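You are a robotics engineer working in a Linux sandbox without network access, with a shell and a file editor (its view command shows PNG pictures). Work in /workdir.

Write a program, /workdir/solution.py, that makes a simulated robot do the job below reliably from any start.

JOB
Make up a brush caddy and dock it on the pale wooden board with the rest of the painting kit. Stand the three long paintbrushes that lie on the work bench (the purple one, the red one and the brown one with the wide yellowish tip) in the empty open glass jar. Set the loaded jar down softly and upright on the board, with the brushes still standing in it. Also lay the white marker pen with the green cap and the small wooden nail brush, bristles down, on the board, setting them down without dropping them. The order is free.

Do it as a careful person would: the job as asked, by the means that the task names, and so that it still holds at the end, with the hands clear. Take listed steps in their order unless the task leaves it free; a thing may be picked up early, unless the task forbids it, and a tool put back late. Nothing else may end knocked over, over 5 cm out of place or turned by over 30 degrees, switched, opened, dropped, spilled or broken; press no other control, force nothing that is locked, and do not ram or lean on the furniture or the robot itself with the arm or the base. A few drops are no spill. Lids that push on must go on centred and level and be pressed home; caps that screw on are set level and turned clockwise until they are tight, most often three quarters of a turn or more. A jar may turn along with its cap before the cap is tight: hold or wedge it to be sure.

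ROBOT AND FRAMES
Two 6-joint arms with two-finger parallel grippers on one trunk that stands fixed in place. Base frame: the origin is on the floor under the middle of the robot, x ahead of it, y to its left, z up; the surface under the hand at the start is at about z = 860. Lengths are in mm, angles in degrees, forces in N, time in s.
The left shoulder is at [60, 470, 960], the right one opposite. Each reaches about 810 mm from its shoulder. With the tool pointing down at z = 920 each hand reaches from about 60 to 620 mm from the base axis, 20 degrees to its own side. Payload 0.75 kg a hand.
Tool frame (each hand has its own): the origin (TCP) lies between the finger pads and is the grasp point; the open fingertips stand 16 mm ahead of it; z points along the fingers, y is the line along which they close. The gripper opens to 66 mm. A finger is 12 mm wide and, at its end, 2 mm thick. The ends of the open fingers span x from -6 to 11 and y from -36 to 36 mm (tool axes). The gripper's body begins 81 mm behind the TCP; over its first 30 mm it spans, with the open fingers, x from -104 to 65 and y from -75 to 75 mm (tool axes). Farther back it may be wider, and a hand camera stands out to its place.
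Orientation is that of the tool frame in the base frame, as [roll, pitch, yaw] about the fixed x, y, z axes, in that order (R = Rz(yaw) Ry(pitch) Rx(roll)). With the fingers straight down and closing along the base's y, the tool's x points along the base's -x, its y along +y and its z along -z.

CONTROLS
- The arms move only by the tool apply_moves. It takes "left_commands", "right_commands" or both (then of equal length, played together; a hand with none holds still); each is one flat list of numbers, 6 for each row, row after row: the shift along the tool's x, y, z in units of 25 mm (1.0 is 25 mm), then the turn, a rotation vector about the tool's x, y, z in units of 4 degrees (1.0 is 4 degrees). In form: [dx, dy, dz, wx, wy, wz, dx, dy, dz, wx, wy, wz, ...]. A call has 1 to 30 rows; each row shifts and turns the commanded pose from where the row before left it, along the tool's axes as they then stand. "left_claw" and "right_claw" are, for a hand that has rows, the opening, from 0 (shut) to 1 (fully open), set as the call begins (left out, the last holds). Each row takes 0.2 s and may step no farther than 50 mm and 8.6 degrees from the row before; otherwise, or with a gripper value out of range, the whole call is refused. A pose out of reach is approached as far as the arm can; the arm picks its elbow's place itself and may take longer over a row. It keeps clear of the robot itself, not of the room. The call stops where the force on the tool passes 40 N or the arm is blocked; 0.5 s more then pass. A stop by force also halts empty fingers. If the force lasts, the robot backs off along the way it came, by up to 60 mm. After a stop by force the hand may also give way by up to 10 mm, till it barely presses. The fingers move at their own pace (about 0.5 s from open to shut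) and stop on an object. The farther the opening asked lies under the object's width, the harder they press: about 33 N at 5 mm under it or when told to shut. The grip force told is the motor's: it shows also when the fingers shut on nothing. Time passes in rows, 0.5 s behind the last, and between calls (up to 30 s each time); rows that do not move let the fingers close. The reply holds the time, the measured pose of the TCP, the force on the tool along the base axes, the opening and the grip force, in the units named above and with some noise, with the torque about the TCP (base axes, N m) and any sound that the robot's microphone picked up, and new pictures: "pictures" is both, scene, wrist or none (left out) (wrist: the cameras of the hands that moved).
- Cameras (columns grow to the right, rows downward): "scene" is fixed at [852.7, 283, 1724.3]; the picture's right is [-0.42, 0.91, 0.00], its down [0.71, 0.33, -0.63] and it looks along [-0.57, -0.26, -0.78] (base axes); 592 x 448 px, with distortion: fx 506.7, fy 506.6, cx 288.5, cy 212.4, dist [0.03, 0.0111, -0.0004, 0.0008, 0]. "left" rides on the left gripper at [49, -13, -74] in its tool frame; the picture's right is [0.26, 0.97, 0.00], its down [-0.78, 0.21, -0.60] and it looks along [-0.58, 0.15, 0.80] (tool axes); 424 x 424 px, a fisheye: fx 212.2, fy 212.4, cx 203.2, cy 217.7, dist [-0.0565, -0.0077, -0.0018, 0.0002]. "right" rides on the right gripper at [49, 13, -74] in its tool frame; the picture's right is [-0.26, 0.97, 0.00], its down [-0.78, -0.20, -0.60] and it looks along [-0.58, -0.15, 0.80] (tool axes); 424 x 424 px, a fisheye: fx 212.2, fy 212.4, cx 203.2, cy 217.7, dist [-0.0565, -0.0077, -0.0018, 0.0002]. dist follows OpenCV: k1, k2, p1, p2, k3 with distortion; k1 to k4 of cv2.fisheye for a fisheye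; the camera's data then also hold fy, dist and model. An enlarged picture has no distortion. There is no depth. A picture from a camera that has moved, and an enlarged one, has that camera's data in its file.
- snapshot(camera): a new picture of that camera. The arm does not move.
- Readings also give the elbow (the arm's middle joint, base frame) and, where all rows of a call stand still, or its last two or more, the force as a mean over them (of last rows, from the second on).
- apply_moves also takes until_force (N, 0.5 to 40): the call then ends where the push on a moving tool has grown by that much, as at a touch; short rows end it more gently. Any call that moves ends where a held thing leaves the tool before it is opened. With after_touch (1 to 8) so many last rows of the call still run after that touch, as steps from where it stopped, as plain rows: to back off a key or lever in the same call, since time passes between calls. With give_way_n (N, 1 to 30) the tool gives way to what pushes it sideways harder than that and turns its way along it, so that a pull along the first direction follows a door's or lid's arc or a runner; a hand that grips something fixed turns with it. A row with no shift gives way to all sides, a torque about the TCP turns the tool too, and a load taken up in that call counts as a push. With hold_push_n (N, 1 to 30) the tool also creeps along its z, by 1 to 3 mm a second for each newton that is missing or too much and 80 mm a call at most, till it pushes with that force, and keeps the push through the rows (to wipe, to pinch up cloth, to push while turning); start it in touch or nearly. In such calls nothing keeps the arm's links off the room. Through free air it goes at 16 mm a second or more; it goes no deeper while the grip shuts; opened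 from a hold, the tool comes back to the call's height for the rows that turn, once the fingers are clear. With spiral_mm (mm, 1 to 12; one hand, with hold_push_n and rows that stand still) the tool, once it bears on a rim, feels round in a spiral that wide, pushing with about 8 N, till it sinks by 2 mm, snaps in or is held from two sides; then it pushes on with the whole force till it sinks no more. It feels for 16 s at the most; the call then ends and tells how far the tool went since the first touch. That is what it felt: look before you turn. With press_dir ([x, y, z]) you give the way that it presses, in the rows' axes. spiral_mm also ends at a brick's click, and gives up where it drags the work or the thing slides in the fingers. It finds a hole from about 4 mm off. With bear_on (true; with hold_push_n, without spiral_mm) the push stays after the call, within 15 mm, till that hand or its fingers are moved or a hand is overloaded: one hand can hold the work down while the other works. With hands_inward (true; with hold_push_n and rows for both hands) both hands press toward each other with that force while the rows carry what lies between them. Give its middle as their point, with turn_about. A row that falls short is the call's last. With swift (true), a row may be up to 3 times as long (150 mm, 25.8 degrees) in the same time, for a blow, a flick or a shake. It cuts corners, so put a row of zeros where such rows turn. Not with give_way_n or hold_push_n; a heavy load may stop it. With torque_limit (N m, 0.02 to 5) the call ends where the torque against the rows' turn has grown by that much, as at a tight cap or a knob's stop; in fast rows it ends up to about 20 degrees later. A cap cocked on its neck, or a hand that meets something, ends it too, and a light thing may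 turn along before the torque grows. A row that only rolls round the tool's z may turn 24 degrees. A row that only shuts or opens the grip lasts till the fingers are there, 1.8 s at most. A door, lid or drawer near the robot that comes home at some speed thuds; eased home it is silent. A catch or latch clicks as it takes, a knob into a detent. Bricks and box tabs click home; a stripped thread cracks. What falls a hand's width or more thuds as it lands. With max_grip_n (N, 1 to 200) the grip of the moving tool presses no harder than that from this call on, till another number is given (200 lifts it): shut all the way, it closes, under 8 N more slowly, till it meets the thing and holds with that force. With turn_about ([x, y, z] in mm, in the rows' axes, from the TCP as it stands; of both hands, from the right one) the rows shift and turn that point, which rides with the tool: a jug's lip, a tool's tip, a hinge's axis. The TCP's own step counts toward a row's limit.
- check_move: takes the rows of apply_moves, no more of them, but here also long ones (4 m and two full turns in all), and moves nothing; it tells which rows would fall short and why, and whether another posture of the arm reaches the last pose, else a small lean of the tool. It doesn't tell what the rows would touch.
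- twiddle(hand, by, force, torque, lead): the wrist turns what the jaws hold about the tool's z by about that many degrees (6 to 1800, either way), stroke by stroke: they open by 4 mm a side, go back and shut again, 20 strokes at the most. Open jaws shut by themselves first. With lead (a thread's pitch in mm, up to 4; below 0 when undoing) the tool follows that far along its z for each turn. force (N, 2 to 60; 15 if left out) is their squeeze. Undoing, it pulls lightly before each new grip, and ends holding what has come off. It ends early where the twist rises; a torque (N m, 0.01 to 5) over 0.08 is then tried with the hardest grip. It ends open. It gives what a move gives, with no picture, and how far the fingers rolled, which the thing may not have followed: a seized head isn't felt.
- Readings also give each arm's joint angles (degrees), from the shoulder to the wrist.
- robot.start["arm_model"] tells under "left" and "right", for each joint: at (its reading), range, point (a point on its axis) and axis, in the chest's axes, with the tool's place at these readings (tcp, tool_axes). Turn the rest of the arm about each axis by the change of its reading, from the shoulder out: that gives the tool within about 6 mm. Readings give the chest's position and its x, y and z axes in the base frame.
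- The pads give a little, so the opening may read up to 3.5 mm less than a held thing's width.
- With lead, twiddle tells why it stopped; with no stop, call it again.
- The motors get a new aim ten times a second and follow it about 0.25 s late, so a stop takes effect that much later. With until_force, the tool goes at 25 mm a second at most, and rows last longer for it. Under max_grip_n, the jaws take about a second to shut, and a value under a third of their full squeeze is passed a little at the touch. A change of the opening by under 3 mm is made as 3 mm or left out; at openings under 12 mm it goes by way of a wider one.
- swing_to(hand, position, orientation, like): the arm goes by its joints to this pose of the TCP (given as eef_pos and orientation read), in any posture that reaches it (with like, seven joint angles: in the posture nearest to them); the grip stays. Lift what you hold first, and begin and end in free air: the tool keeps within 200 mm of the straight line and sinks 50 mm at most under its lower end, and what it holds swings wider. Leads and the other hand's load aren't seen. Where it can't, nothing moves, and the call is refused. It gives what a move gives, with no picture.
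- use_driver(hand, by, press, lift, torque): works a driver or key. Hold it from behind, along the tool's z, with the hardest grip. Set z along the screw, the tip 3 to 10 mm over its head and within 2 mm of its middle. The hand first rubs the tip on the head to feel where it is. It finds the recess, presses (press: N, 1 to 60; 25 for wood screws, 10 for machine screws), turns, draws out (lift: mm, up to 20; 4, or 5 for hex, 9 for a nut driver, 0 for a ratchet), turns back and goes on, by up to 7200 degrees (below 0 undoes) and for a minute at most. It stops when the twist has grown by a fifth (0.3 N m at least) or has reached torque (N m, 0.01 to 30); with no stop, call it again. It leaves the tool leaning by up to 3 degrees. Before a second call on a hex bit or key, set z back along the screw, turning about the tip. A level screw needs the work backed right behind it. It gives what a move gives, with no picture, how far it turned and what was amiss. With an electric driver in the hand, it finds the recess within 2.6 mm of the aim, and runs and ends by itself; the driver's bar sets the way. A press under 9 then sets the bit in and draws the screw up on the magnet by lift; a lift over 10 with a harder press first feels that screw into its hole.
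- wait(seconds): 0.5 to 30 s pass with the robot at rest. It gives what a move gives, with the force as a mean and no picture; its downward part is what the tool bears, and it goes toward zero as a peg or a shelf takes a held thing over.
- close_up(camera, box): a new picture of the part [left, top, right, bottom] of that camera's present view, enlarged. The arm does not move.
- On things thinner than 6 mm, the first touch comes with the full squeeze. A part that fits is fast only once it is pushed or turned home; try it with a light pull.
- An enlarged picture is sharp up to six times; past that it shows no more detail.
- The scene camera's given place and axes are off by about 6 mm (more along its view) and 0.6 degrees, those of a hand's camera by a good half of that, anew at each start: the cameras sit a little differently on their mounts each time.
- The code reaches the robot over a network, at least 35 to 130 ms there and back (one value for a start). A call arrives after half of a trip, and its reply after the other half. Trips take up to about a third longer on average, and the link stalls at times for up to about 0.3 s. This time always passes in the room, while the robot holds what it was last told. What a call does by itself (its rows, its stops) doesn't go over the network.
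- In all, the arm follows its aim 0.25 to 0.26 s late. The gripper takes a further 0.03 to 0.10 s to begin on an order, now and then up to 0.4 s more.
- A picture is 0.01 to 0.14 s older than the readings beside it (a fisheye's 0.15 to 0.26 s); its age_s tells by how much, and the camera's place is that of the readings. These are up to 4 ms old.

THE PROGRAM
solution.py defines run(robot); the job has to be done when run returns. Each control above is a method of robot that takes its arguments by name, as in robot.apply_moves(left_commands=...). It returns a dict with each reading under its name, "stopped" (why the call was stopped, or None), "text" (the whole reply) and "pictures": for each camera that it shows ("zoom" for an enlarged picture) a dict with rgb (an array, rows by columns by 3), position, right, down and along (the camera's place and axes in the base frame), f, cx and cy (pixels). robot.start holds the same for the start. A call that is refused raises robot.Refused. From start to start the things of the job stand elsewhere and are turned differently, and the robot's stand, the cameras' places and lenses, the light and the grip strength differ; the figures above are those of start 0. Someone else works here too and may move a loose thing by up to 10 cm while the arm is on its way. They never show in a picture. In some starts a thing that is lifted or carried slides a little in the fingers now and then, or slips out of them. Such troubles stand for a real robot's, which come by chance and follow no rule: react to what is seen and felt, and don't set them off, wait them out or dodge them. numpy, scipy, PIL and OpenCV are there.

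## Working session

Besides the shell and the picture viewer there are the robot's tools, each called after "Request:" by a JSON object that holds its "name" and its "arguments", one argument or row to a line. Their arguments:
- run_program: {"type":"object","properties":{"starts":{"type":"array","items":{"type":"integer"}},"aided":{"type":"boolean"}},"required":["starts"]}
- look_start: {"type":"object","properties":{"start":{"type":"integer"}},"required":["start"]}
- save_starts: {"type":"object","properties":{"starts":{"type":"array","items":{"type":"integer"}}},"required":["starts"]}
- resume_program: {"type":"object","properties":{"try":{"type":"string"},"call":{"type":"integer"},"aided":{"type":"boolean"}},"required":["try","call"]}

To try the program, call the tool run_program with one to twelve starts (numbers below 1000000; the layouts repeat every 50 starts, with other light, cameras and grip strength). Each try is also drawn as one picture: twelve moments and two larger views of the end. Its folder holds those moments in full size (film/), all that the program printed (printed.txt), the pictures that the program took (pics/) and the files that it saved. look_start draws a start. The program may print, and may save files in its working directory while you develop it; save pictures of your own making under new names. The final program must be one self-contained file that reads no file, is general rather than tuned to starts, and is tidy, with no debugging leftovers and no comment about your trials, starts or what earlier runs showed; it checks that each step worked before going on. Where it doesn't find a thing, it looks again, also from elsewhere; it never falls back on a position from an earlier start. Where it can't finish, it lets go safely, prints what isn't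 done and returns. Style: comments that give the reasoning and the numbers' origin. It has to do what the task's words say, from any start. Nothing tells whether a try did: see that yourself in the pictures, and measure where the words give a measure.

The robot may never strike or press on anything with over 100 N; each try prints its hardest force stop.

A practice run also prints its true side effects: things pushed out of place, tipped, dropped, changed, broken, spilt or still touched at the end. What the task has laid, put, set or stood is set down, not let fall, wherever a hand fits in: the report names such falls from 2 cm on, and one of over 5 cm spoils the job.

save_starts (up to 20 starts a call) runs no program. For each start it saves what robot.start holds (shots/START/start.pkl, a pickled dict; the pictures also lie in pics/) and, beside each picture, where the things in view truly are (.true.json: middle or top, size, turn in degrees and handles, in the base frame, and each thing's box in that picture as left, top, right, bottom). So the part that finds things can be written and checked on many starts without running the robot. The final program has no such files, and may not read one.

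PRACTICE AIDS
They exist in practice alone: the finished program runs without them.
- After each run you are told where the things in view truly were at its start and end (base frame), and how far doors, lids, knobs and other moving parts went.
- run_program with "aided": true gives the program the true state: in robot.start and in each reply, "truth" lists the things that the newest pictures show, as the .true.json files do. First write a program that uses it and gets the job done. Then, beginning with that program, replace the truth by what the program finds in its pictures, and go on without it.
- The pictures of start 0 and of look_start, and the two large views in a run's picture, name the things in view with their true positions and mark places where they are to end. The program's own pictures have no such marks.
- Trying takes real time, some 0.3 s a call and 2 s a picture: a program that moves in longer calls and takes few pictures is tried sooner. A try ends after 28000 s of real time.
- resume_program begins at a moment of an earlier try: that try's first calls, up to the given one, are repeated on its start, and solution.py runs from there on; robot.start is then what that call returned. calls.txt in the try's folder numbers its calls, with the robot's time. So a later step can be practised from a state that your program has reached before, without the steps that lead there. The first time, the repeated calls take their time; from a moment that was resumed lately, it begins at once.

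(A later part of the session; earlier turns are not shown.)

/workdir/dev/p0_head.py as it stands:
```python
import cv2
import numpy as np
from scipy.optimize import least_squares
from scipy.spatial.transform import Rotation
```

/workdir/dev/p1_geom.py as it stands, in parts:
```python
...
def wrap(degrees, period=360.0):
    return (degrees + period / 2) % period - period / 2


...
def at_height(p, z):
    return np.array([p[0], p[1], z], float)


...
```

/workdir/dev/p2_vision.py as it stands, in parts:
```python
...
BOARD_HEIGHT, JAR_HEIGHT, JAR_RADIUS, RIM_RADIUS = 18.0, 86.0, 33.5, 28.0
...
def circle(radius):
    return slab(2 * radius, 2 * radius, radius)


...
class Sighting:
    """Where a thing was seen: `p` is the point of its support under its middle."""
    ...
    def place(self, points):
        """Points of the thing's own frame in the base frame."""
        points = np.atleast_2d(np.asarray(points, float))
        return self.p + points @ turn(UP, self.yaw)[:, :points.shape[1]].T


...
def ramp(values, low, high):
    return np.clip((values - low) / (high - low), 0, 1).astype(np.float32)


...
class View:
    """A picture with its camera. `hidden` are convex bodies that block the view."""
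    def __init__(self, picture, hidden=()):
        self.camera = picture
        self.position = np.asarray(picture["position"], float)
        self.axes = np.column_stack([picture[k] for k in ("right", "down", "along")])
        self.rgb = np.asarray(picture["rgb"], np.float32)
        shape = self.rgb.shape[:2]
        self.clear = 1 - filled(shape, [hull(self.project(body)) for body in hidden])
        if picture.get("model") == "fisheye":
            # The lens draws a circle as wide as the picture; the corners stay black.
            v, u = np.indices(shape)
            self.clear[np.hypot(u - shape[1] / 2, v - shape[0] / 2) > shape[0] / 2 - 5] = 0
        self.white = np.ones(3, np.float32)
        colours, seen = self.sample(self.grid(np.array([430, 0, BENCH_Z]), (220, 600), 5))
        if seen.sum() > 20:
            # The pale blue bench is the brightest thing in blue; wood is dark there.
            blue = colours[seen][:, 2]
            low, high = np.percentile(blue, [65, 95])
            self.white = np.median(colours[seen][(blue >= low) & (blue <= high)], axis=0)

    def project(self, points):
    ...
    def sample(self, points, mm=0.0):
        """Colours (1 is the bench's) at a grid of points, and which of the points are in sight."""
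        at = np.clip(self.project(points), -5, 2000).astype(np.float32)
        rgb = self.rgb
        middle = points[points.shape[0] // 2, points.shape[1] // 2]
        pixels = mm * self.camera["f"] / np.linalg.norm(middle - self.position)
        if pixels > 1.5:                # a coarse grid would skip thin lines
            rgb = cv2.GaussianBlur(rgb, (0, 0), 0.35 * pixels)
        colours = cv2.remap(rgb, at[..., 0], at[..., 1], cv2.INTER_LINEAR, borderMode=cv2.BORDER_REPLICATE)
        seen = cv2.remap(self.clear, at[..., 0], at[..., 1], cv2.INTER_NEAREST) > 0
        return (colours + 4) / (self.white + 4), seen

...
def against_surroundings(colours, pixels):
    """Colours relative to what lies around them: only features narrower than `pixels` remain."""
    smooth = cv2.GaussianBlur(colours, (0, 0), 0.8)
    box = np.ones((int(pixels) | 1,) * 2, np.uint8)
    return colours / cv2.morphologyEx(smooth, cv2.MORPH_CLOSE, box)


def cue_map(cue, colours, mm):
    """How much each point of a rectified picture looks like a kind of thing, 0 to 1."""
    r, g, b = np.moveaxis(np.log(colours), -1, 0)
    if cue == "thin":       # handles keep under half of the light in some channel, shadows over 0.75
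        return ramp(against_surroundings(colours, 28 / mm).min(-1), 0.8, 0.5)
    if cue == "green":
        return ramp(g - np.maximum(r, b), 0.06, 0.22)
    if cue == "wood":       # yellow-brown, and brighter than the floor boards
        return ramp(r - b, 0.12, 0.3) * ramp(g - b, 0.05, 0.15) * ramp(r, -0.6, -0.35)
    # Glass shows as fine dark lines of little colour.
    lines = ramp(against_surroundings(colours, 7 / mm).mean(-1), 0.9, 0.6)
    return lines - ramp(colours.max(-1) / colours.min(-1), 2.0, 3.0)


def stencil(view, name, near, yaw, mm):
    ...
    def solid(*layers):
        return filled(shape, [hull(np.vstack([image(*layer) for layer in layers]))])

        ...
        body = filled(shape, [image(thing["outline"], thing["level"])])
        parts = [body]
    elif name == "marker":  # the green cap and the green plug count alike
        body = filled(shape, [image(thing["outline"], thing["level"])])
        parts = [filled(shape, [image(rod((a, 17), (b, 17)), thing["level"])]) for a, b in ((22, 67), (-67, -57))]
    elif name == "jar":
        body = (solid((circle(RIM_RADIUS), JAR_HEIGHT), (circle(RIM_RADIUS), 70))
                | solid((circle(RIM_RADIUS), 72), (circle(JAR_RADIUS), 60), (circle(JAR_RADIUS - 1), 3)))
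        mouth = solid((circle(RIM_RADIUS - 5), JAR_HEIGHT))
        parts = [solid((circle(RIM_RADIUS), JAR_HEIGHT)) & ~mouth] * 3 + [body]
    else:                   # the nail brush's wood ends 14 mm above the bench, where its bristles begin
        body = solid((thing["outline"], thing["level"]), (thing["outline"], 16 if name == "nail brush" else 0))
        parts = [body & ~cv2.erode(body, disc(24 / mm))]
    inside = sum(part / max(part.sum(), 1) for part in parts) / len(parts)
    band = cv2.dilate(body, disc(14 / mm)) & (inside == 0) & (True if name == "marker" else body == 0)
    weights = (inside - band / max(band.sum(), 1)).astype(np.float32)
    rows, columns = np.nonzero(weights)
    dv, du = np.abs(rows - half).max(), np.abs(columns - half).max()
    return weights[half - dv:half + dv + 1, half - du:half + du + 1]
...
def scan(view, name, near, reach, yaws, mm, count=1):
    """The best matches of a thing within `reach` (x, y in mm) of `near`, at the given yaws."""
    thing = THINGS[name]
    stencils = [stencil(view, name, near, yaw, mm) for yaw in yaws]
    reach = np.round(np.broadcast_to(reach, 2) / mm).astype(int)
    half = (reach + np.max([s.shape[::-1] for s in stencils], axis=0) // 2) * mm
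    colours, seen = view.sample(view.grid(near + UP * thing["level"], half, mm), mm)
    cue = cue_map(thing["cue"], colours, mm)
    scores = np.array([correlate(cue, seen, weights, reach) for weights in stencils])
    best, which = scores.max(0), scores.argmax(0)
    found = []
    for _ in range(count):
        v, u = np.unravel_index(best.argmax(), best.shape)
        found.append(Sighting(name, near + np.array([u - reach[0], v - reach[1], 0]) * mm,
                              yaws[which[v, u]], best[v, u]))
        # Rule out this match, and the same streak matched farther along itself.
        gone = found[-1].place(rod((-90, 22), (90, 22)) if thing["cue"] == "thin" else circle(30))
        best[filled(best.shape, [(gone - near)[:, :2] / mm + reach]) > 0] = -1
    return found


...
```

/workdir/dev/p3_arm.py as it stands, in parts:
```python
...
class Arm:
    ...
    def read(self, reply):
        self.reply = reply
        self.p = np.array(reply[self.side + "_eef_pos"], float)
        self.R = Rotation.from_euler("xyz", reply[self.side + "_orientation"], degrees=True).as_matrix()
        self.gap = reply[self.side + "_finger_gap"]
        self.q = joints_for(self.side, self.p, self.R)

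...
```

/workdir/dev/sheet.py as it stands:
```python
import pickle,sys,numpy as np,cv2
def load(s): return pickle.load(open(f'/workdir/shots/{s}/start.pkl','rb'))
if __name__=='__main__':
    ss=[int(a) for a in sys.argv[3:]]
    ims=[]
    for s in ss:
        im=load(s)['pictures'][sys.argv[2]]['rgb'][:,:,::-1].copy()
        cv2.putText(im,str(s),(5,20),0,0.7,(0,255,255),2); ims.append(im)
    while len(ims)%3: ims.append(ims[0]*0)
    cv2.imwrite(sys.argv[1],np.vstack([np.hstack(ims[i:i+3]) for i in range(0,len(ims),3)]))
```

View /workdir/view/a.png

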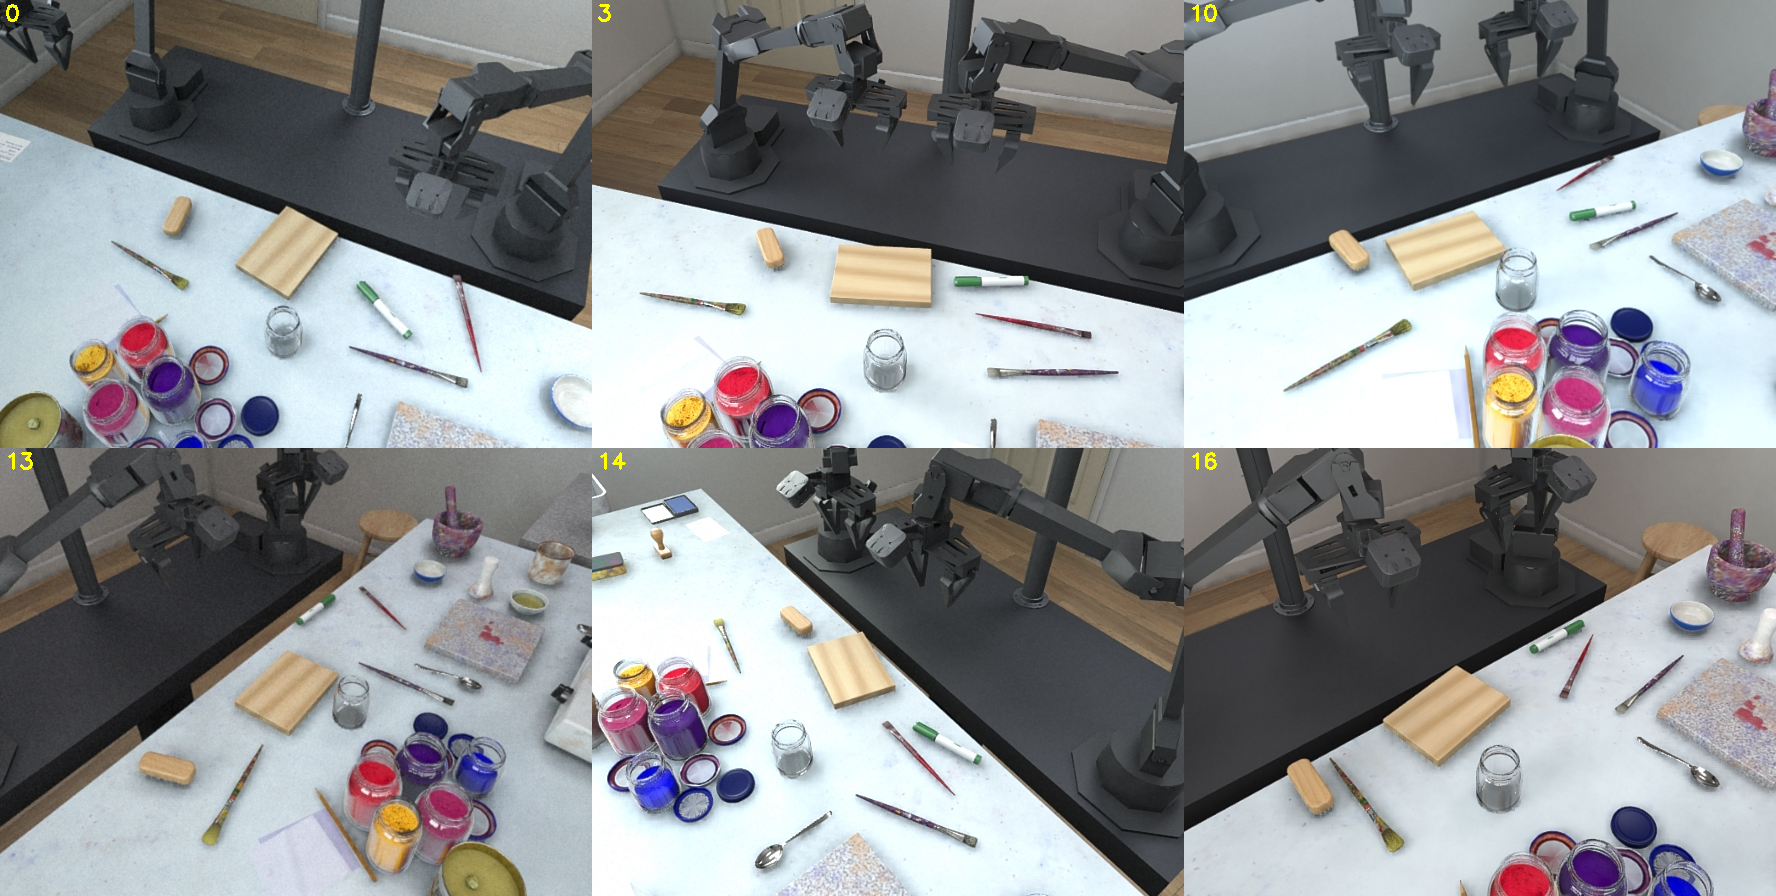

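```bash
cd /workdir && python - <<'E'
import re
s=open('dev/p2_vision.py').read()
s=s.replace("""        self.white = np.ones(3, np.float32)
        colours, seen""","""        self.white = np.ones(3, np.float32)
        colours, seen""")
s=s.replace("return (colours + 4) / (self.white + 4), seen","return (colours + 4) / self.white, seen")
open('dev/p2_vision.py','w').write(s)
E
cat > dev/common.py <<'E'
import pickle,json,time,sys
exec(''.join(open('/workdir/dev/'+f).read() for f in['p0_head.py','p1_geom.py','p2_vision.py']))
np.set_printoptions(precision=2,suppress=True,linewidth=200)
TN={'purple brush':'purple flat brush','red brush':'red flat brush','brown brush':'wide bristle brush','marker':'marker pen','nail brush':'nail brush','board':'birch painting panel','jar':'open empty jar'}
def load(s): return pickle.load(open(f'/workdir/shots/{s}/start.pkl','rb'))
def true(s,cam='scene'): return {t['name']:t for t in json.load(open(f'/workdir/shots/{s}/pics/000_{cam}.true.json'))['things']}
E
cat > /tmp/t2.py <<'E'
exec(open('/workdir/dev/common.py').read())
C=np.array([430,0,860.])
for s in range(40):
    d=load(s); T=true(s); v=View(d['pictures']['scene']); t0=time.time(); out=[]
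    for n in ['marker','nail brush','board','jar']:
        yaws={'marker':np.arange(0,360,6),'jar':[0]}.get(n,np.arange(0,180,8))
        f=scan(v,n,C,(260,460),yaws,2.5 if n!='jar' else 1.5,2)
        e=np.array(T[TN[n]]['centre'])-f[0].p
        out.append('%s %4.0f %4.0f %.2f/%.2f%s'%(n[:3],np.hypot(*e[:2]),wrap(f[0].yaw-T[TN[n]]['yaw'],360 if n=='marker' else 180) if n!='jar' else 0,f[0].score,f[1].score,'!!' if np.hypot(*e[:2])>25 else '  '))
    print(s,*out,round(time.time()-t0,1),v.white)
E
python /tmp/t2.py
```

```text
0 mar    6   -1 0.67/0.51   nai    6   -4 0.74/0.44   boa    8   -2 0.69/0.40   jar  186    0 0.51/0.32!! 1.3 [221.12 241.26 251.37]
1 mar    3   -2 0.70/0.42   nai    5    8 0.60/0.43   boa    1    0 0.57/0.33   jar   91    0 0.31/0.30!! 1.3 [200.31 220.   234.  ]
2 mar   10   -2 0.70/0.46   nai   10    1 0.80/0.44   boa   14    4 0.76/0.40   jar  147    0 0.27/0.21!! 0.9 [221.   233.44 245.27]
3 mar   12   -1 0.75/0.51   nai   17   -1 0.72/0.45   boa   18    1 0.64/0.37   jar  145    0 0.38/0.28!! 0.9 [242.54 256.44 258.47]
4 mar   14    3 0.65/0.51   nai   12    6 0.77/0.56   boa   12   -2 0.67/0.39   jar  138    0 0.31/0.26!! 1.0 [238.17 251.62 258.46]
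5 mar    9   -4 0.63/0.48   nai    7   -3 0.83/0.47   boa    7   -2 0.76/0.40   jar  229    0 0.33/0.28!! 0.9 [188.47 217.55 230.09]
6 mar    6   -2 0.75/0.48   nai    4   12 0.60/0.42   boa    6   -4 0.51/0.37   jar  240    0 0.48/0.37!! 0.8 [210.5  231.   247.24]
7 mar   11   -1 0.73/0.50   nai    7   -2 0.81/0.44   boa    8    2 0.76/0.38   jar    9    0 0.25/0.20   0.8 [169.18 186.36 190.2 ]
8 mar   11   -4 0.65/0.49   nai   15   -3 0.69/0.43   boa    9   -2 0.62/0.36   jar  149    0 0.23/0.20!! 1.0 [185.3  200.16 207.35]
9 mar    9   -4 0.70/0.42   nai   13   -6 0.78/0.44   boa   11   -2 0.64/0.42   jar  193    0 0.50/0.32!! 1.0 [225.11 242.02 255.33]
10 mar    7    0 0.57/0.46   nai   11   -2 0.66/0.54   boa   11    0 0.53/0.37   jar  190    0 0.36/0.29!! 1.4 [241.12 258.66 259.  ]
11 mar    9    1 0.60/0.49   nai    8    2 0.80/0.43   boa    9   -1 0.84/0.44   jar  127    0 0.29/0.22!! 0.9 [223.71 234.6  244.19]
12 mar    3   -2 0.70/0.44   nai    8    3 0.62/0.43   boa   10    1 0.71/0.40   jar  174    0 0.38/0.26!! 0.9 [192.75 211.58 222.61]
13 mar   14    2 0.78/0.46   nai    7    2 0.73/0.42   boa    9    2 0.69/0.34   jar  156    0 0.26/0.24!! 1.0 [197.64 208.25 214.91]
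14 mar    7    0 0.79/0.52   nai    6   -6 0.68/0.42   boa   18    3 0.55/0.37   jar  148    0 0.51/0.32!! 1.2 [246.97 258.67 258.96]
15 mar   27    1 0.55/0.45!! nai   14   -5 0.63/0.41   boa   21   -4 0.50/0.37   jar  143    0 0.31/0.23!! 1.2 [196.3  215.17 231.  ]
16 mar   10    1 0.83/0.56   nai   11    1 0.73/0.43   boa   12   -4 0.72/0.40   jar  160    0 0.51/0.28!! 1.5 [216.22 224.72 229.59]
17 mar    5   -1 0.70/0.50   nai    3    5 0.68/0.44   boa    3   -2 0.58/0.38   jar  127    0 0.32/0.20!! 1.5 [196.21 213.37 225.03]
18 mar   18   -3 0.63/0.48   nai   22    1 0.75/0.43   boa   24    1 0.69/0.40   jar  106    0 0.34/0.16!! 0.7 [202.12 215.69 223.21]
19 mar    9   -1 0.62/0.49   nai    2    3 0.64/0.41   boa   10    5 0.57/0.37   jar  194    0 0.49/0.35!! 0.9 [214.21 236.75 249.24]
20 mar   15   -1 0.80/0.53   nai   11    3 0.79/0.45   boa   12   -2 0.67/0.40   jar   12    0 0.18/0.15   1.0 [180.09 199.36 212.79]
21 mar    9   -2 0.73/0.48   nai   16   -5 0.71/0.47   boa    9    1 0.63/0.39   jar  141    0 0.27/0.26!! 1.0 [201.19 220.78 222.78]
22 mar    8    0 0.64/0.48   nai    7    0 0.82/0.44   boa    6    2 0.71/0.38   jar  198    0 0.48/0.31!! 0.8 [214.88 229.43 240.4 ]
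23 mar    2    3 0.64/0.48   nai    2    0 0.74/0.49   boa    4    0 0.68/0.36   jar  249    0 0.25/0.23!! 0.9 [197.41 215.86 228.68]
24 mar   12   -3 0.66/0.50   nai   12   -2 0.75/0.46   boa   11   -2 0.57/0.36   jar  202    0 0.42/0.31!! 0.8 [221.04 239.3  251.31]
25 mar   12    2 0.55/0.44   nai   10    1 0.74/0.42   boa    8    0 0.63/0.37   jar  199    0 0.22/0.21!! 0.7 [218.95 234.64 243.08]
26 mar    8    1 0.58/0.45   nai  422   37 0.42/0.27!! boa    9   -2 0.23/0.23   jar  208    0 0.48/0.35!! 0.7 [258.85 258.99 259.  ]
27 mar    0    2 0.56/0.47   nai    2    3 0.59/0.53   boa    1    5 0.58/0.34   jar  137    0 0.48/0.31!! 0.7 [231.41 250.72 257.38]
28 mar   20    1 0.76/0.47   nai   15   -1 0.82/0.44   boa   16   -1 0.78/0.39   jar   11    0 0.24/0.21   1.1 [220.59 241.   240.84]
29 mar    4   -2 0.69/0.48   nai    4    4 0.72/0.50   boa    2   -4 0.56/0.35   jar  205    0 0.28/0.27!! 1.4 [243.04 254.34 258.68]
30 mar   10   -5 0.74/0.51   nai    8    1 0.71/0.47   boa    9    1 0.73/0.37   jar  240    0 0.36/0.32!! 1.6 [197.89 218.11 230.59]
31 mar   20   -1 0.65/0.46   nai   19    3 0.75/0.51   boa   21    1 0.66/0.43   jar  134    0 0.28/0.23!! 1.4 [207.09 219.63 219.56]
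32 mar    3   -3 0.68/0.50   nai    7   -4 0.82/0.53   boa    5   -2 0.71/0.41   jar  238    0 0.42/0.29!! 1.3 [208.   229.05 235.56]
33 mar   12    1 0.50/0.44   nai    3   -4 0.68/0.46   boa    5   -3 0.69/0.36   jar  227    0 0.28/0.26!! 1.1 [253.05 258.67 258.98]
34 mar   19    1 0.57/0.44   nai   11    2 0.77/0.45   boa   10    0 0.80/0.38   jar  219    0 0.44/0.36!! 0.9 [255.17 258.34 258.59]
35 mar   11    2 0.70/0.52   nai   10    3 0.76/0.45   boa   10   -1 0.77/0.39   jar  191    0 0.34/0.21!! 1.0 [209.19 222.04 226.59]
36 mar    2    0 0.66/0.50   nai   14   -1 0.53/0.43   boa   12    2 0.60/0.45   jar  171    0 0.27/0.27!! 1.1 [214.93 228.39 230.38]
37 mar    3   -1 0.77/0.48   nai    8    1 0.80/0.43   boa    3    3 0.73/0.39   jar  161    0 0.55/0.28!! 1.0 [238.3  248.9  250.39]
38 mar    2    1 0.75/0.50   nai    8    1 0.77/0.44   boa    6   -1 0.61/0.37   jar  221    0 0.41/0.29!! 1.2 [227.78 237.41 239.56]
39 mar    4    1 0.67/0.49   nai    7    1 0.73/0.44   boa    6    0 0.68/0.37   jar  133    0 0.35/0.30!! 1.5 [210.4  230.62 248.09]
```

```bash
cd /workdir && python dev/sheet.py view/a.png scene 26 33 34 15 36 6
```

```text
(no output)
```

View /workdir/view/a.png

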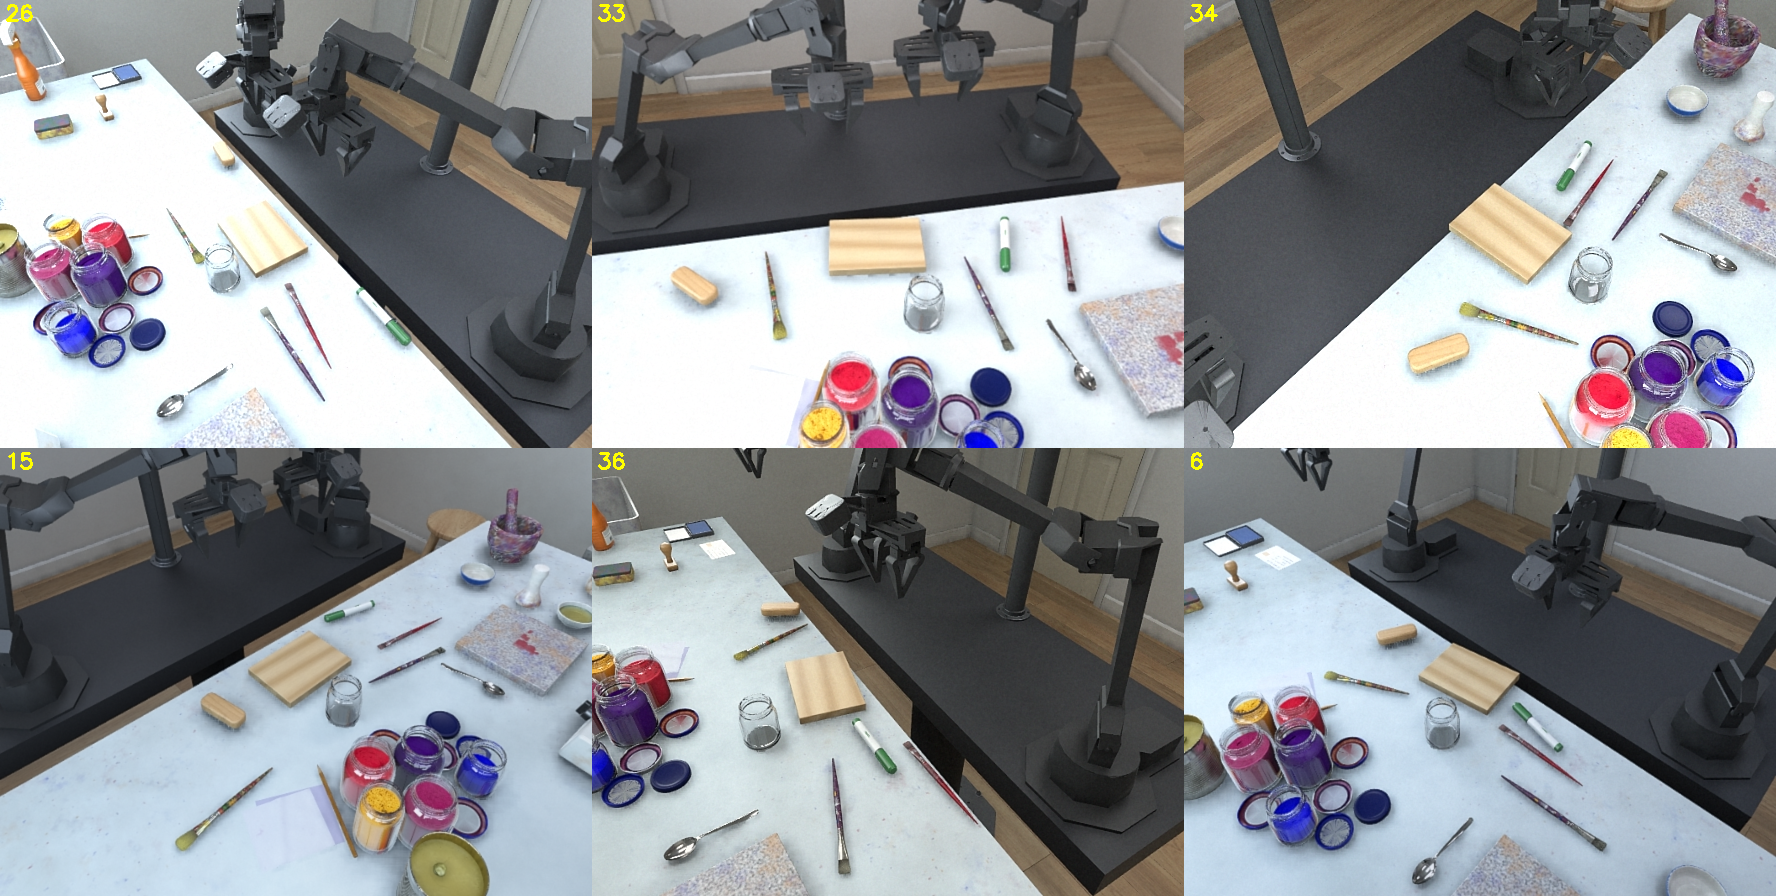

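```bash
cd /workdir && cat > /tmp/t3.py <<'E'
exec(open('/workdir/dev/common.py').read())
ims=[]
for s in range(40):
    d=load(s); T=true(s); v=View(d['pictures']['scene'])
    u=v.project(np.array(T[TN['jar']]['centre'])).astype(int)
    im=np.pad(v.rgb,((60,60),(60,60),(0,0)))[u[1]+10:u[1]+110,u[0]+15:u[0]+105]
    im=cv2.resize(im[:,:,::-1].astype(np.uint8),None,fx=2.2,fy=2.2,interpolation=cv2.INTER_CUBIC); cv2.putText(im,str(s),(3,15),0,.5,(0,0,255),1); ims.append(im)
    b=T[TN['board']]; P=Sighting('b',at_height(b['centre'],878),b['yaw'],0).place([(x,y) for x in range(-65,66,5) for y in range(-40,41,5)])
    c,_=v.sample(P[None]); r,g,bl=np.log(c[0]).T
    print(s,'r-b',np.percentile(r-bl,[5,50]),'g-b',np.percentile(g-bl,[5,50]),'r',np.percentile(r,[5,50]),'r-g',np.percentile(r-g,[5,50]))
cv2.imwrite('/workdir/view/a.png',np.vstack([np.hstack(ims[i:i+8]) for i in range(0,40,8)]))
E
python /tmp/t3.py
```

```text
0 r-b [0.36 0.41] g-b [0.21 0.24] r [-0.12 -0.04] r-g [0.15 0.17]
1 r-b [0.36 0.41] g-b [0.2  0.23] r [-0.07  0.01] r-g [0.16 0.18]
2 r-b [0.4  0.44] g-b [0.23 0.26] r [-0.17 -0.09] r-g [0.17 0.19]
3 r-b [0.36 0.41] g-b [0.21 0.24] r [-0.11 -0.03] r-g [0.15 0.17]
4 r-b [0.35 0.38] g-b [0.19 0.21] r [-0.09 -0.  ] r-g [0.15 0.17]
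5 r-b [0.4  0.43] g-b [0.23 0.24] r [-0.14 -0.05] r-g [0.17 0.18]
6 r-b [0.38 0.41] g-b [0.22 0.24] r [-0.14 -0.05] r-g [0.16 0.18]
7 r-b [0.42 0.47] g-b [0.23 0.27] r [-0.07  0.02] r-g [0.17 0.2 ]
8 r-b [0.4  0.43] g-b [0.23 0.25] r [-0.05  0.03] r-g [0.17 0.18]
9 r-b [0.37 0.4 ] g-b [0.21 0.23] r [-0.1 -0. ] r-g [0.15 0.17]
10 r-b [0.32 0.36] g-b [0.19 0.21] r [-0.1  0. ] r-g [0.13 0.15]
11 r-b [0.4  0.44] g-b [0.23 0.25] r [-0.07  0.01] r-g [0.16 0.18]
12 r-b [0.36 0.39] g-b [0.21 0.23] r [-0.04  0.03] r-g [0.14 0.16]
13 r-b [0.41 0.46] g-b [0.24 0.27] r [-0.06  0.03] r-g [0.17 0.19]
14 r-b [0.3  0.34] g-b [0.18 0.2 ] r [-0.08 -0.01] r-g [0.12 0.14]
15 r-b [0.41 0.46] g-b [0.24 0.27] r [-0.09 -0.01] r-g [0.17 0.19]
16 r-b [0.42 0.47] g-b [0.24 0.27] r [-0.12 -0.04] r-g [0.18 0.2 ]
17 r-b [0.39 0.42] g-b [0.22 0.24] r [-0.07  0.01] r-g [0.16 0.18]
18 r-b [0.36 0.39] g-b [0.21 0.23] r [-0.06  0.02] r-g [0.15 0.17]
19 r-b [0.37 0.41] g-b [0.21 0.23] r [-0.13 -0.06] r-g [0.16 0.18]
20 r-b [0.41 0.47] g-b [0.24 0.27] r [-0.1  -0.01] r-g [0.17 0.2 ]
21 r-b [0.41 0.44] g-b [0.24 0.26] r [-0.12 -0.02] r-g [0.17 0.19]
22 r-b [0.39 0.43] g-b [0.22 0.25] r [-0.15 -0.04] r-g [0.16 0.18]
23 r-b [0.4  0.44] g-b [0.22 0.25] r [-0.17 -0.08] r-g [0.17 0.19]
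24 r-b [0.05 0.39] g-b [0.02 0.22] r [-0.89 -0.06] r-g [0.05 0.17]
25 r-b [0.38 0.43] g-b [0.22 0.25] r [-0.08  0.  ] r-g [0.16 0.18]
26 r-b [0.03 0.11] g-b [0.03 0.11] r [-0.01 -0.  ] r-g [-0.  0.]
27 r-b [0.35 0.39] g-b [0.2  0.22] r [-0.09  0.  ] r-g [0.15 0.17]
28 r-b [0.42 0.47] g-b [0.24 0.27] r [-0.13 -0.05] r-g [0.18 0.2 ]
29 r-b [0.34 0.37] g-b [0.19 0.21] r [-0.08 -0.  ] r-g [0.14 0.16]
30 r-b [0.41 0.45] g-b [0.23 0.26] r [-0.11 -0.03] r-g [0.17 0.19]
31 r-b [0.41 0.45] g-b [0.24 0.26] r [-0.1  -0.01] r-g [0.17 0.19]
32 r-b [0.41 0.44] g-b [0.23 0.25] r [-0.09 -0.01] r-g [0.18 0.19]
33 r-b [0.28 0.34] g-b [0.19 0.21] r [-0.06  0.01] r-g [0.09 0.13]
34 r-b [0.3  0.34] g-b [0.2  0.22] r [-0.11 -0.02] r-g [0.1  0.12]
35 r-b [0.42 0.46] g-b [0.24 0.27] r [-0.12 -0.02] r-g [0.18 0.19]
36 r-b [0.32 0.36] g-b [0.18 0.2 ] r [-0.01  0.06] r-g [0.14 0.16]
37 r-b [0.36 0.4 ] g-b [0.22 0.24] r [-0.06  0.02] r-g [0.13 0.16]
38 r-b [0.32 0.36] g-b [0.18 0.21] r [-0.02  0.05] r-g [0.13 0.15]
39 r-b [0.38 0.42] g-b [0.22 0.24] r [-0.15 -0.04] r-g [0.16 0.18]
```

View /workdir/view/a.png

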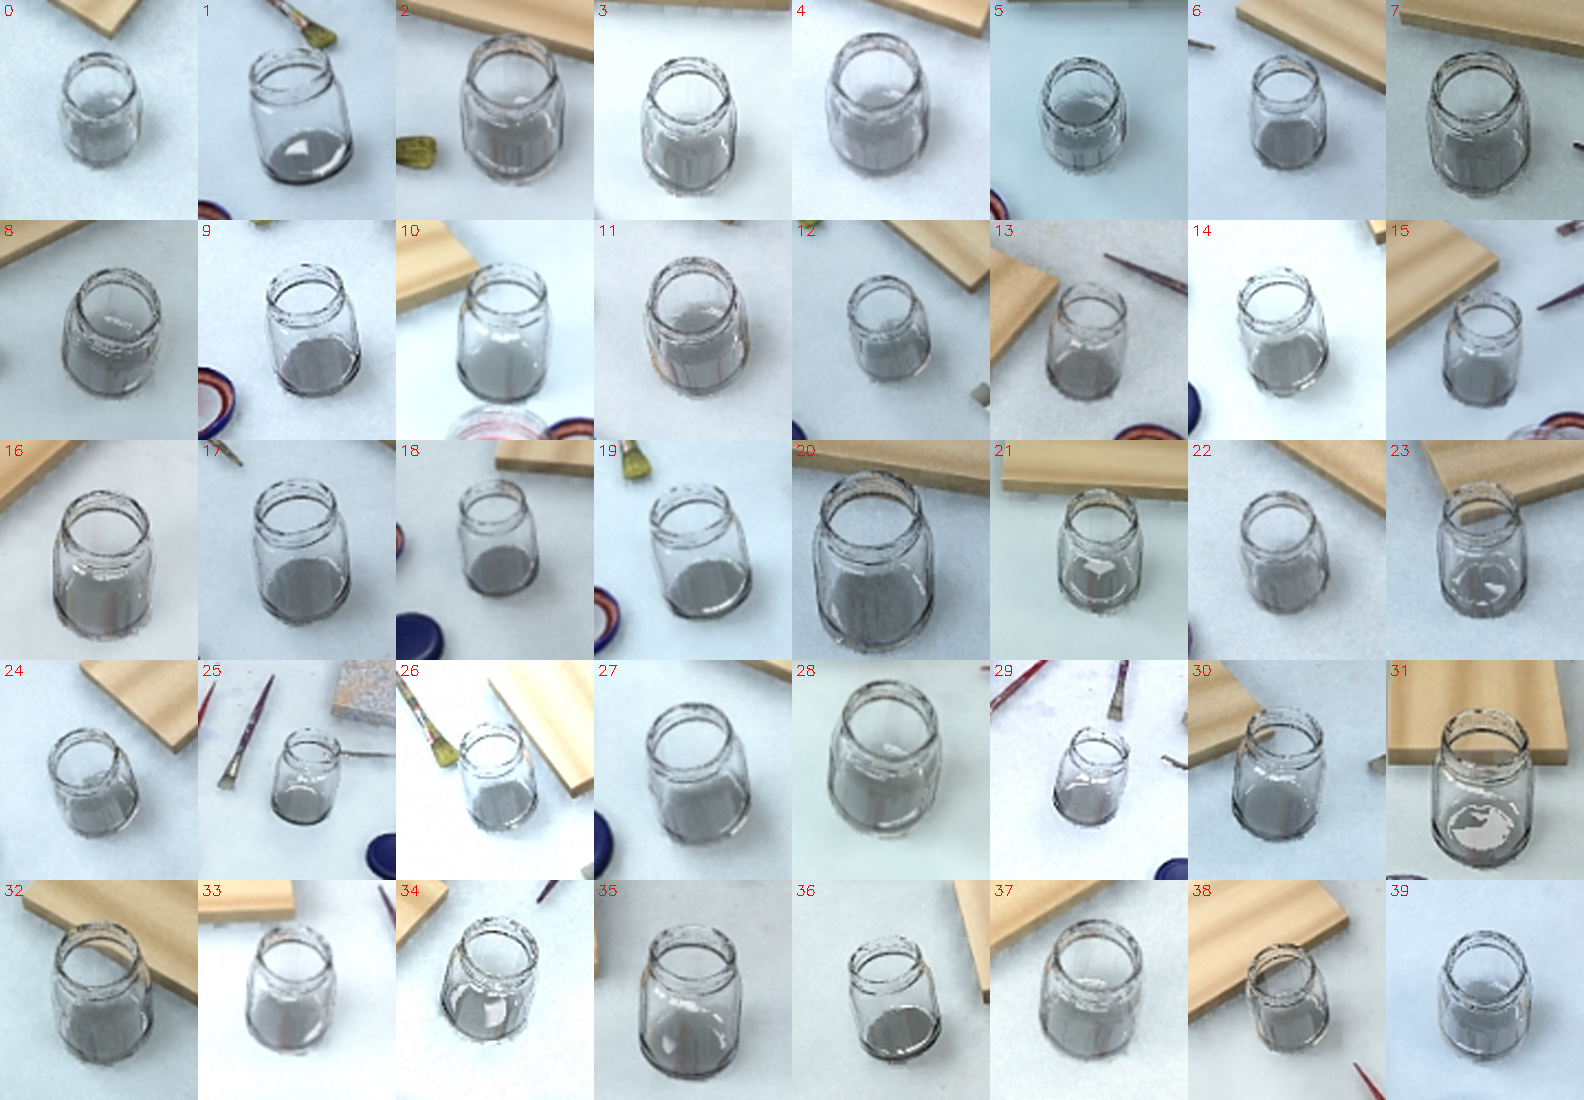

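```bash
cd /workdir && python - <<'E'
s=open('dev/p2_vision.py').read()
s=s.replace('''def cue_map(cue, colours, mm):''','''def cue_map(cue, colours, mm, burnt=0.0):''')
s=s.replace('''        return ramp(r - b, 0.12, 0.3) * ramp(g - b, 0.05, 0.15) * ramp(r, -0.6, -0.35)
    # Glass shows as fine dark lines of little colour.
    lines = ramp(against_surroundings(colours, 7 / mm).mean(-1), 0.9, 0.6)
    return lines - ramp(colours.max(-1) / colours.min(-1), 2.0, 3.0)
''','''        gain = 1 + 4 * burnt * ramp(g, -0.1, -0.03)     # overexposed, it keeps a fifth of its colour
        return ramp((r - b) * gain, 0.12, 0.3) * ramp((g - b) * gain, 0.05, 0.15) * ramp(r, -0.6, -0.35)
    # Seen through the glass, the bench is a neutral grey, 0.5 to 0.75 as bright.
    return (ramp(against_surroundings(colours, 100 / mm).mean(-1), 0.92, 0.72)
            * ramp(g, -1.3, -0.95) * ramp(colours.max(-1) / colours.min(-1), 1.4, 1.2))
''')
s=s.replace('''        mouth = solid((circle(RIM_RADIUS - 5), JAR_HEIGHT))
        parts = [solid((circle(RIM_RADIUS), JAR_HEIGHT)) & ~mouth] * 3 + [body]
''','''        parts = [solid((circle(JAR_RADIUS - 3), 3)), body]
''')
s=s.replace('cue = cue_map(thing["cue"], colours, mm)','cue = cue_map(thing["cue"], colours, mm, ramp(view.white.min(), 250, 258))')
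open('dev/p2_vision.py','w').write(s)
E
sed -i 's/2.5 if n!=.jar. else 1.5/2.5/' /tmp/t2.py; python /tmp/t2.py | cut -c1-110
```

```text
0 mar    6   -1 0.67/0.51   nai    6   -4 0.74/0.44   boa    8   -2 0.69/0.40   jar    7    0 0.66/0.37   0.9 
1 mar    3   -2 0.70/0.42   nai    5    8 0.60/0.43   boa    1    0 0.57/0.33   jar   20    0 0.41/0.36   0.9 
2 mar   10   -2 0.70/0.46   nai   10    1 0.80/0.44   boa   14    4 0.76/0.40   jar   11    0 0.59/0.34   1.0 
3 mar   12   -1 0.75/0.51   nai   17   -1 0.72/0.45   boa   18    1 0.64/0.37   jar    7    0 0.62/0.32   0.7 
4 mar   14    3 0.65/0.51   nai   12    6 0.77/0.56   boa   12   -2 0.67/0.39   jar   10    0 0.65/0.35   0.7 
5 mar    9   -4 0.63/0.48   nai    7   -3 0.83/0.47   boa    7   -2 0.76/0.40   jar    3    0 0.62/0.30   0.7 
6 mar    6   -2 0.75/0.48   nai    4   12 0.60/0.42   boa    6   -4 0.51/0.37   jar    6    0 0.60/0.33   0.7 
7 mar   11   -1 0.73/0.50   nai    7   -2 0.81/0.44   boa    8    2 0.76/0.38   jar    3    0 0.61/0.37   0.7 
8 mar   11   -4 0.65/0.49   nai   15   -3 0.69/0.43   boa    9   -2 0.62/0.36   jar    6    0 0.74/0.32   0.7 
9 mar    9   -4 0.70/0.42   nai   13   -6 0.78/0.44   boa   11   -2 0.64/0.42   jar   12    0 0.61/0.37   0.7 
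10 mar    7    0 0.57/0.46   nai   11   -2 0.66/0.54   boa   11    0 0.53/0.37   jar    9    0 0.68/0.37   0.9
11 mar    9    1 0.60/0.49   nai    8    2 0.80/0.43   boa    9   -1 0.84/0.44   jar   13    0 0.62/0.37   0.7
12 mar    3   -2 0.70/0.44   nai    8    3 0.62/0.43   boa   10    1 0.71/0.40   jar    7    0 0.62/0.39   0.6
13 mar   14    2 0.78/0.46   nai    7    2 0.73/0.42   boa    9    2 0.69/0.34   jar   21    0 0.61/0.36   0.7
14 mar    7    0 0.79/0.52   nai    6   -6 0.68/0.42   boa   18    3 0.55/0.37   jar   11    0 0.59/0.31   0.7
15 mar   27    1 0.55/0.45!! nai   14   -5 0.63/0.41   boa   21   -4 0.50/0.37   jar   11    0 0.69/0.47   0.6
16 mar   10    1 0.83/0.56   nai   11    1 0.73/0.43   boa   12   -4 0.72/0.40   jar    8    0 0.72/0.30   0.6
17 mar    5   -1 0.70/0.50   nai    3    5 0.68/0.44   boa    3   -2 0.58/0.38   jar   20    0 0.60/0.41   0.6
18 mar   18   -3 0.63/0.48   nai   22    1 0.75/0.43   boa   24    1 0.69/0.40   jar   14    0 0.52/0.36   0.7
19 mar    9   -1 0.62/0.49   nai    2    3 0.64/0.41   boa   10    5 0.57/0.37   jar   12    0 0.56/0.37   0.6
20 mar   15   -1 0.80/0.53   nai   11    3 0.79/0.45   boa   12   -2 0.67/0.40   jar    7    0 0.54/0.33   0.6
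21 mar    9   -2 0.73/0.48   nai   16   -5 0.71/0.47   boa    9    1 0.63/0.39   jar    9    0 0.62/0.30   0.6
22 mar    8    0 0.64/0.48   nai    7    0 0.82/0.44   boa    6    2 0.71/0.38   jar    4    0 0.57/0.43   0.8
23 mar    2    3 0.64/0.48   nai    2    0 0.74/0.49   boa    4    0 0.68/0.36   jar    3    0 0.63/0.40   1.2
24 mar   12   -3 0.66/0.50   nai   12   -2 0.75/0.46   boa   11   -2 0.57/0.36   jar   11    0 0.57/0.44   1.2
25 mar   12    2 0.55/0.44   nai   10    1 0.74/0.42   boa    8    0 0.63/0.37   jar   22    0 0.59/0.39   1.2
26 mar    8    1 0.58/0.45   nai   10   -3 0.66/0.41   boa   11   -2 0.38/0.34   jar    3    0 0.48/0.35   1.2
27 mar    0    2 0.56/0.47   nai    2    3 0.59/0.53   boa    1    5 0.58/0.34   jar   10    0 0.59/0.43   1.2
28 mar   20    1 0.76/0.47   nai   15   -1 0.82/0.44   boa   16   -1 0.78/0.39   jar   13    0 0.69/0.32   1.2
29 mar    4   -2 0.69/0.48   nai    4    4 0.72/0.50   boa    2   -4 0.56/0.35   jar    8    0 0.68/0.48   1.2
30 mar   10   -5 0.74/0.51   nai    8    1 0.71/0.47   boa    9    1 0.73/0.37   jar   14    0 0.73/0.35   1.2
31 mar   20   -1 0.65/0.46   nai   19    3 0.75/0.51   boa   21    1 0.66/0.43   jar    6    0 0.48/0.32   1.3
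32 mar    3   -3 0.68/0.50   nai    7   -4 0.82/0.53   boa    5   -2 0.71/0.41   jar    2    0 0.60/0.33   1.2
33 mar   12    1 0.50/0.44   nai    3   -4 0.69/0.47   boa    5   -3 0.70/0.36   jar   13    0 0.61/0.30   1.2
34 mar   19    1 0.57/0.44   nai   11    2 0.77/0.45   boa   10    0 0.80/0.38   jar   10    0 0.60/0.39   1.2
35 mar   11    2 0.70/0.52   nai   10    3 0.76/0.45   boa   10   -1 0.77/0.39   jar    8    0 0.65/0.42   1.3
36 mar    2    0 0.66/0.50   nai   14   -1 0.53/0.43   boa   12    2 0.60/0.45   jar    9    0 0.53/0.45   1.2
37 mar    3   -1 0.77/0.48   nai    8    1 0.80/0.43   boa    3    3 0.73/0.39   jar   11    0 0.66/0.36   1.2
38 mar    2    1 0.75/0.50   nai    8    1 0.77/0.44   boa    6   -1 0.61/0.37   jar   10    0 0.61/0.37   1.2
39 mar    4    1 0.67/0.49   nai    7    1 0.73/0.44   boa    6    0 0.68/0.37   jar    8    0 0.63/0.34   1.2
```

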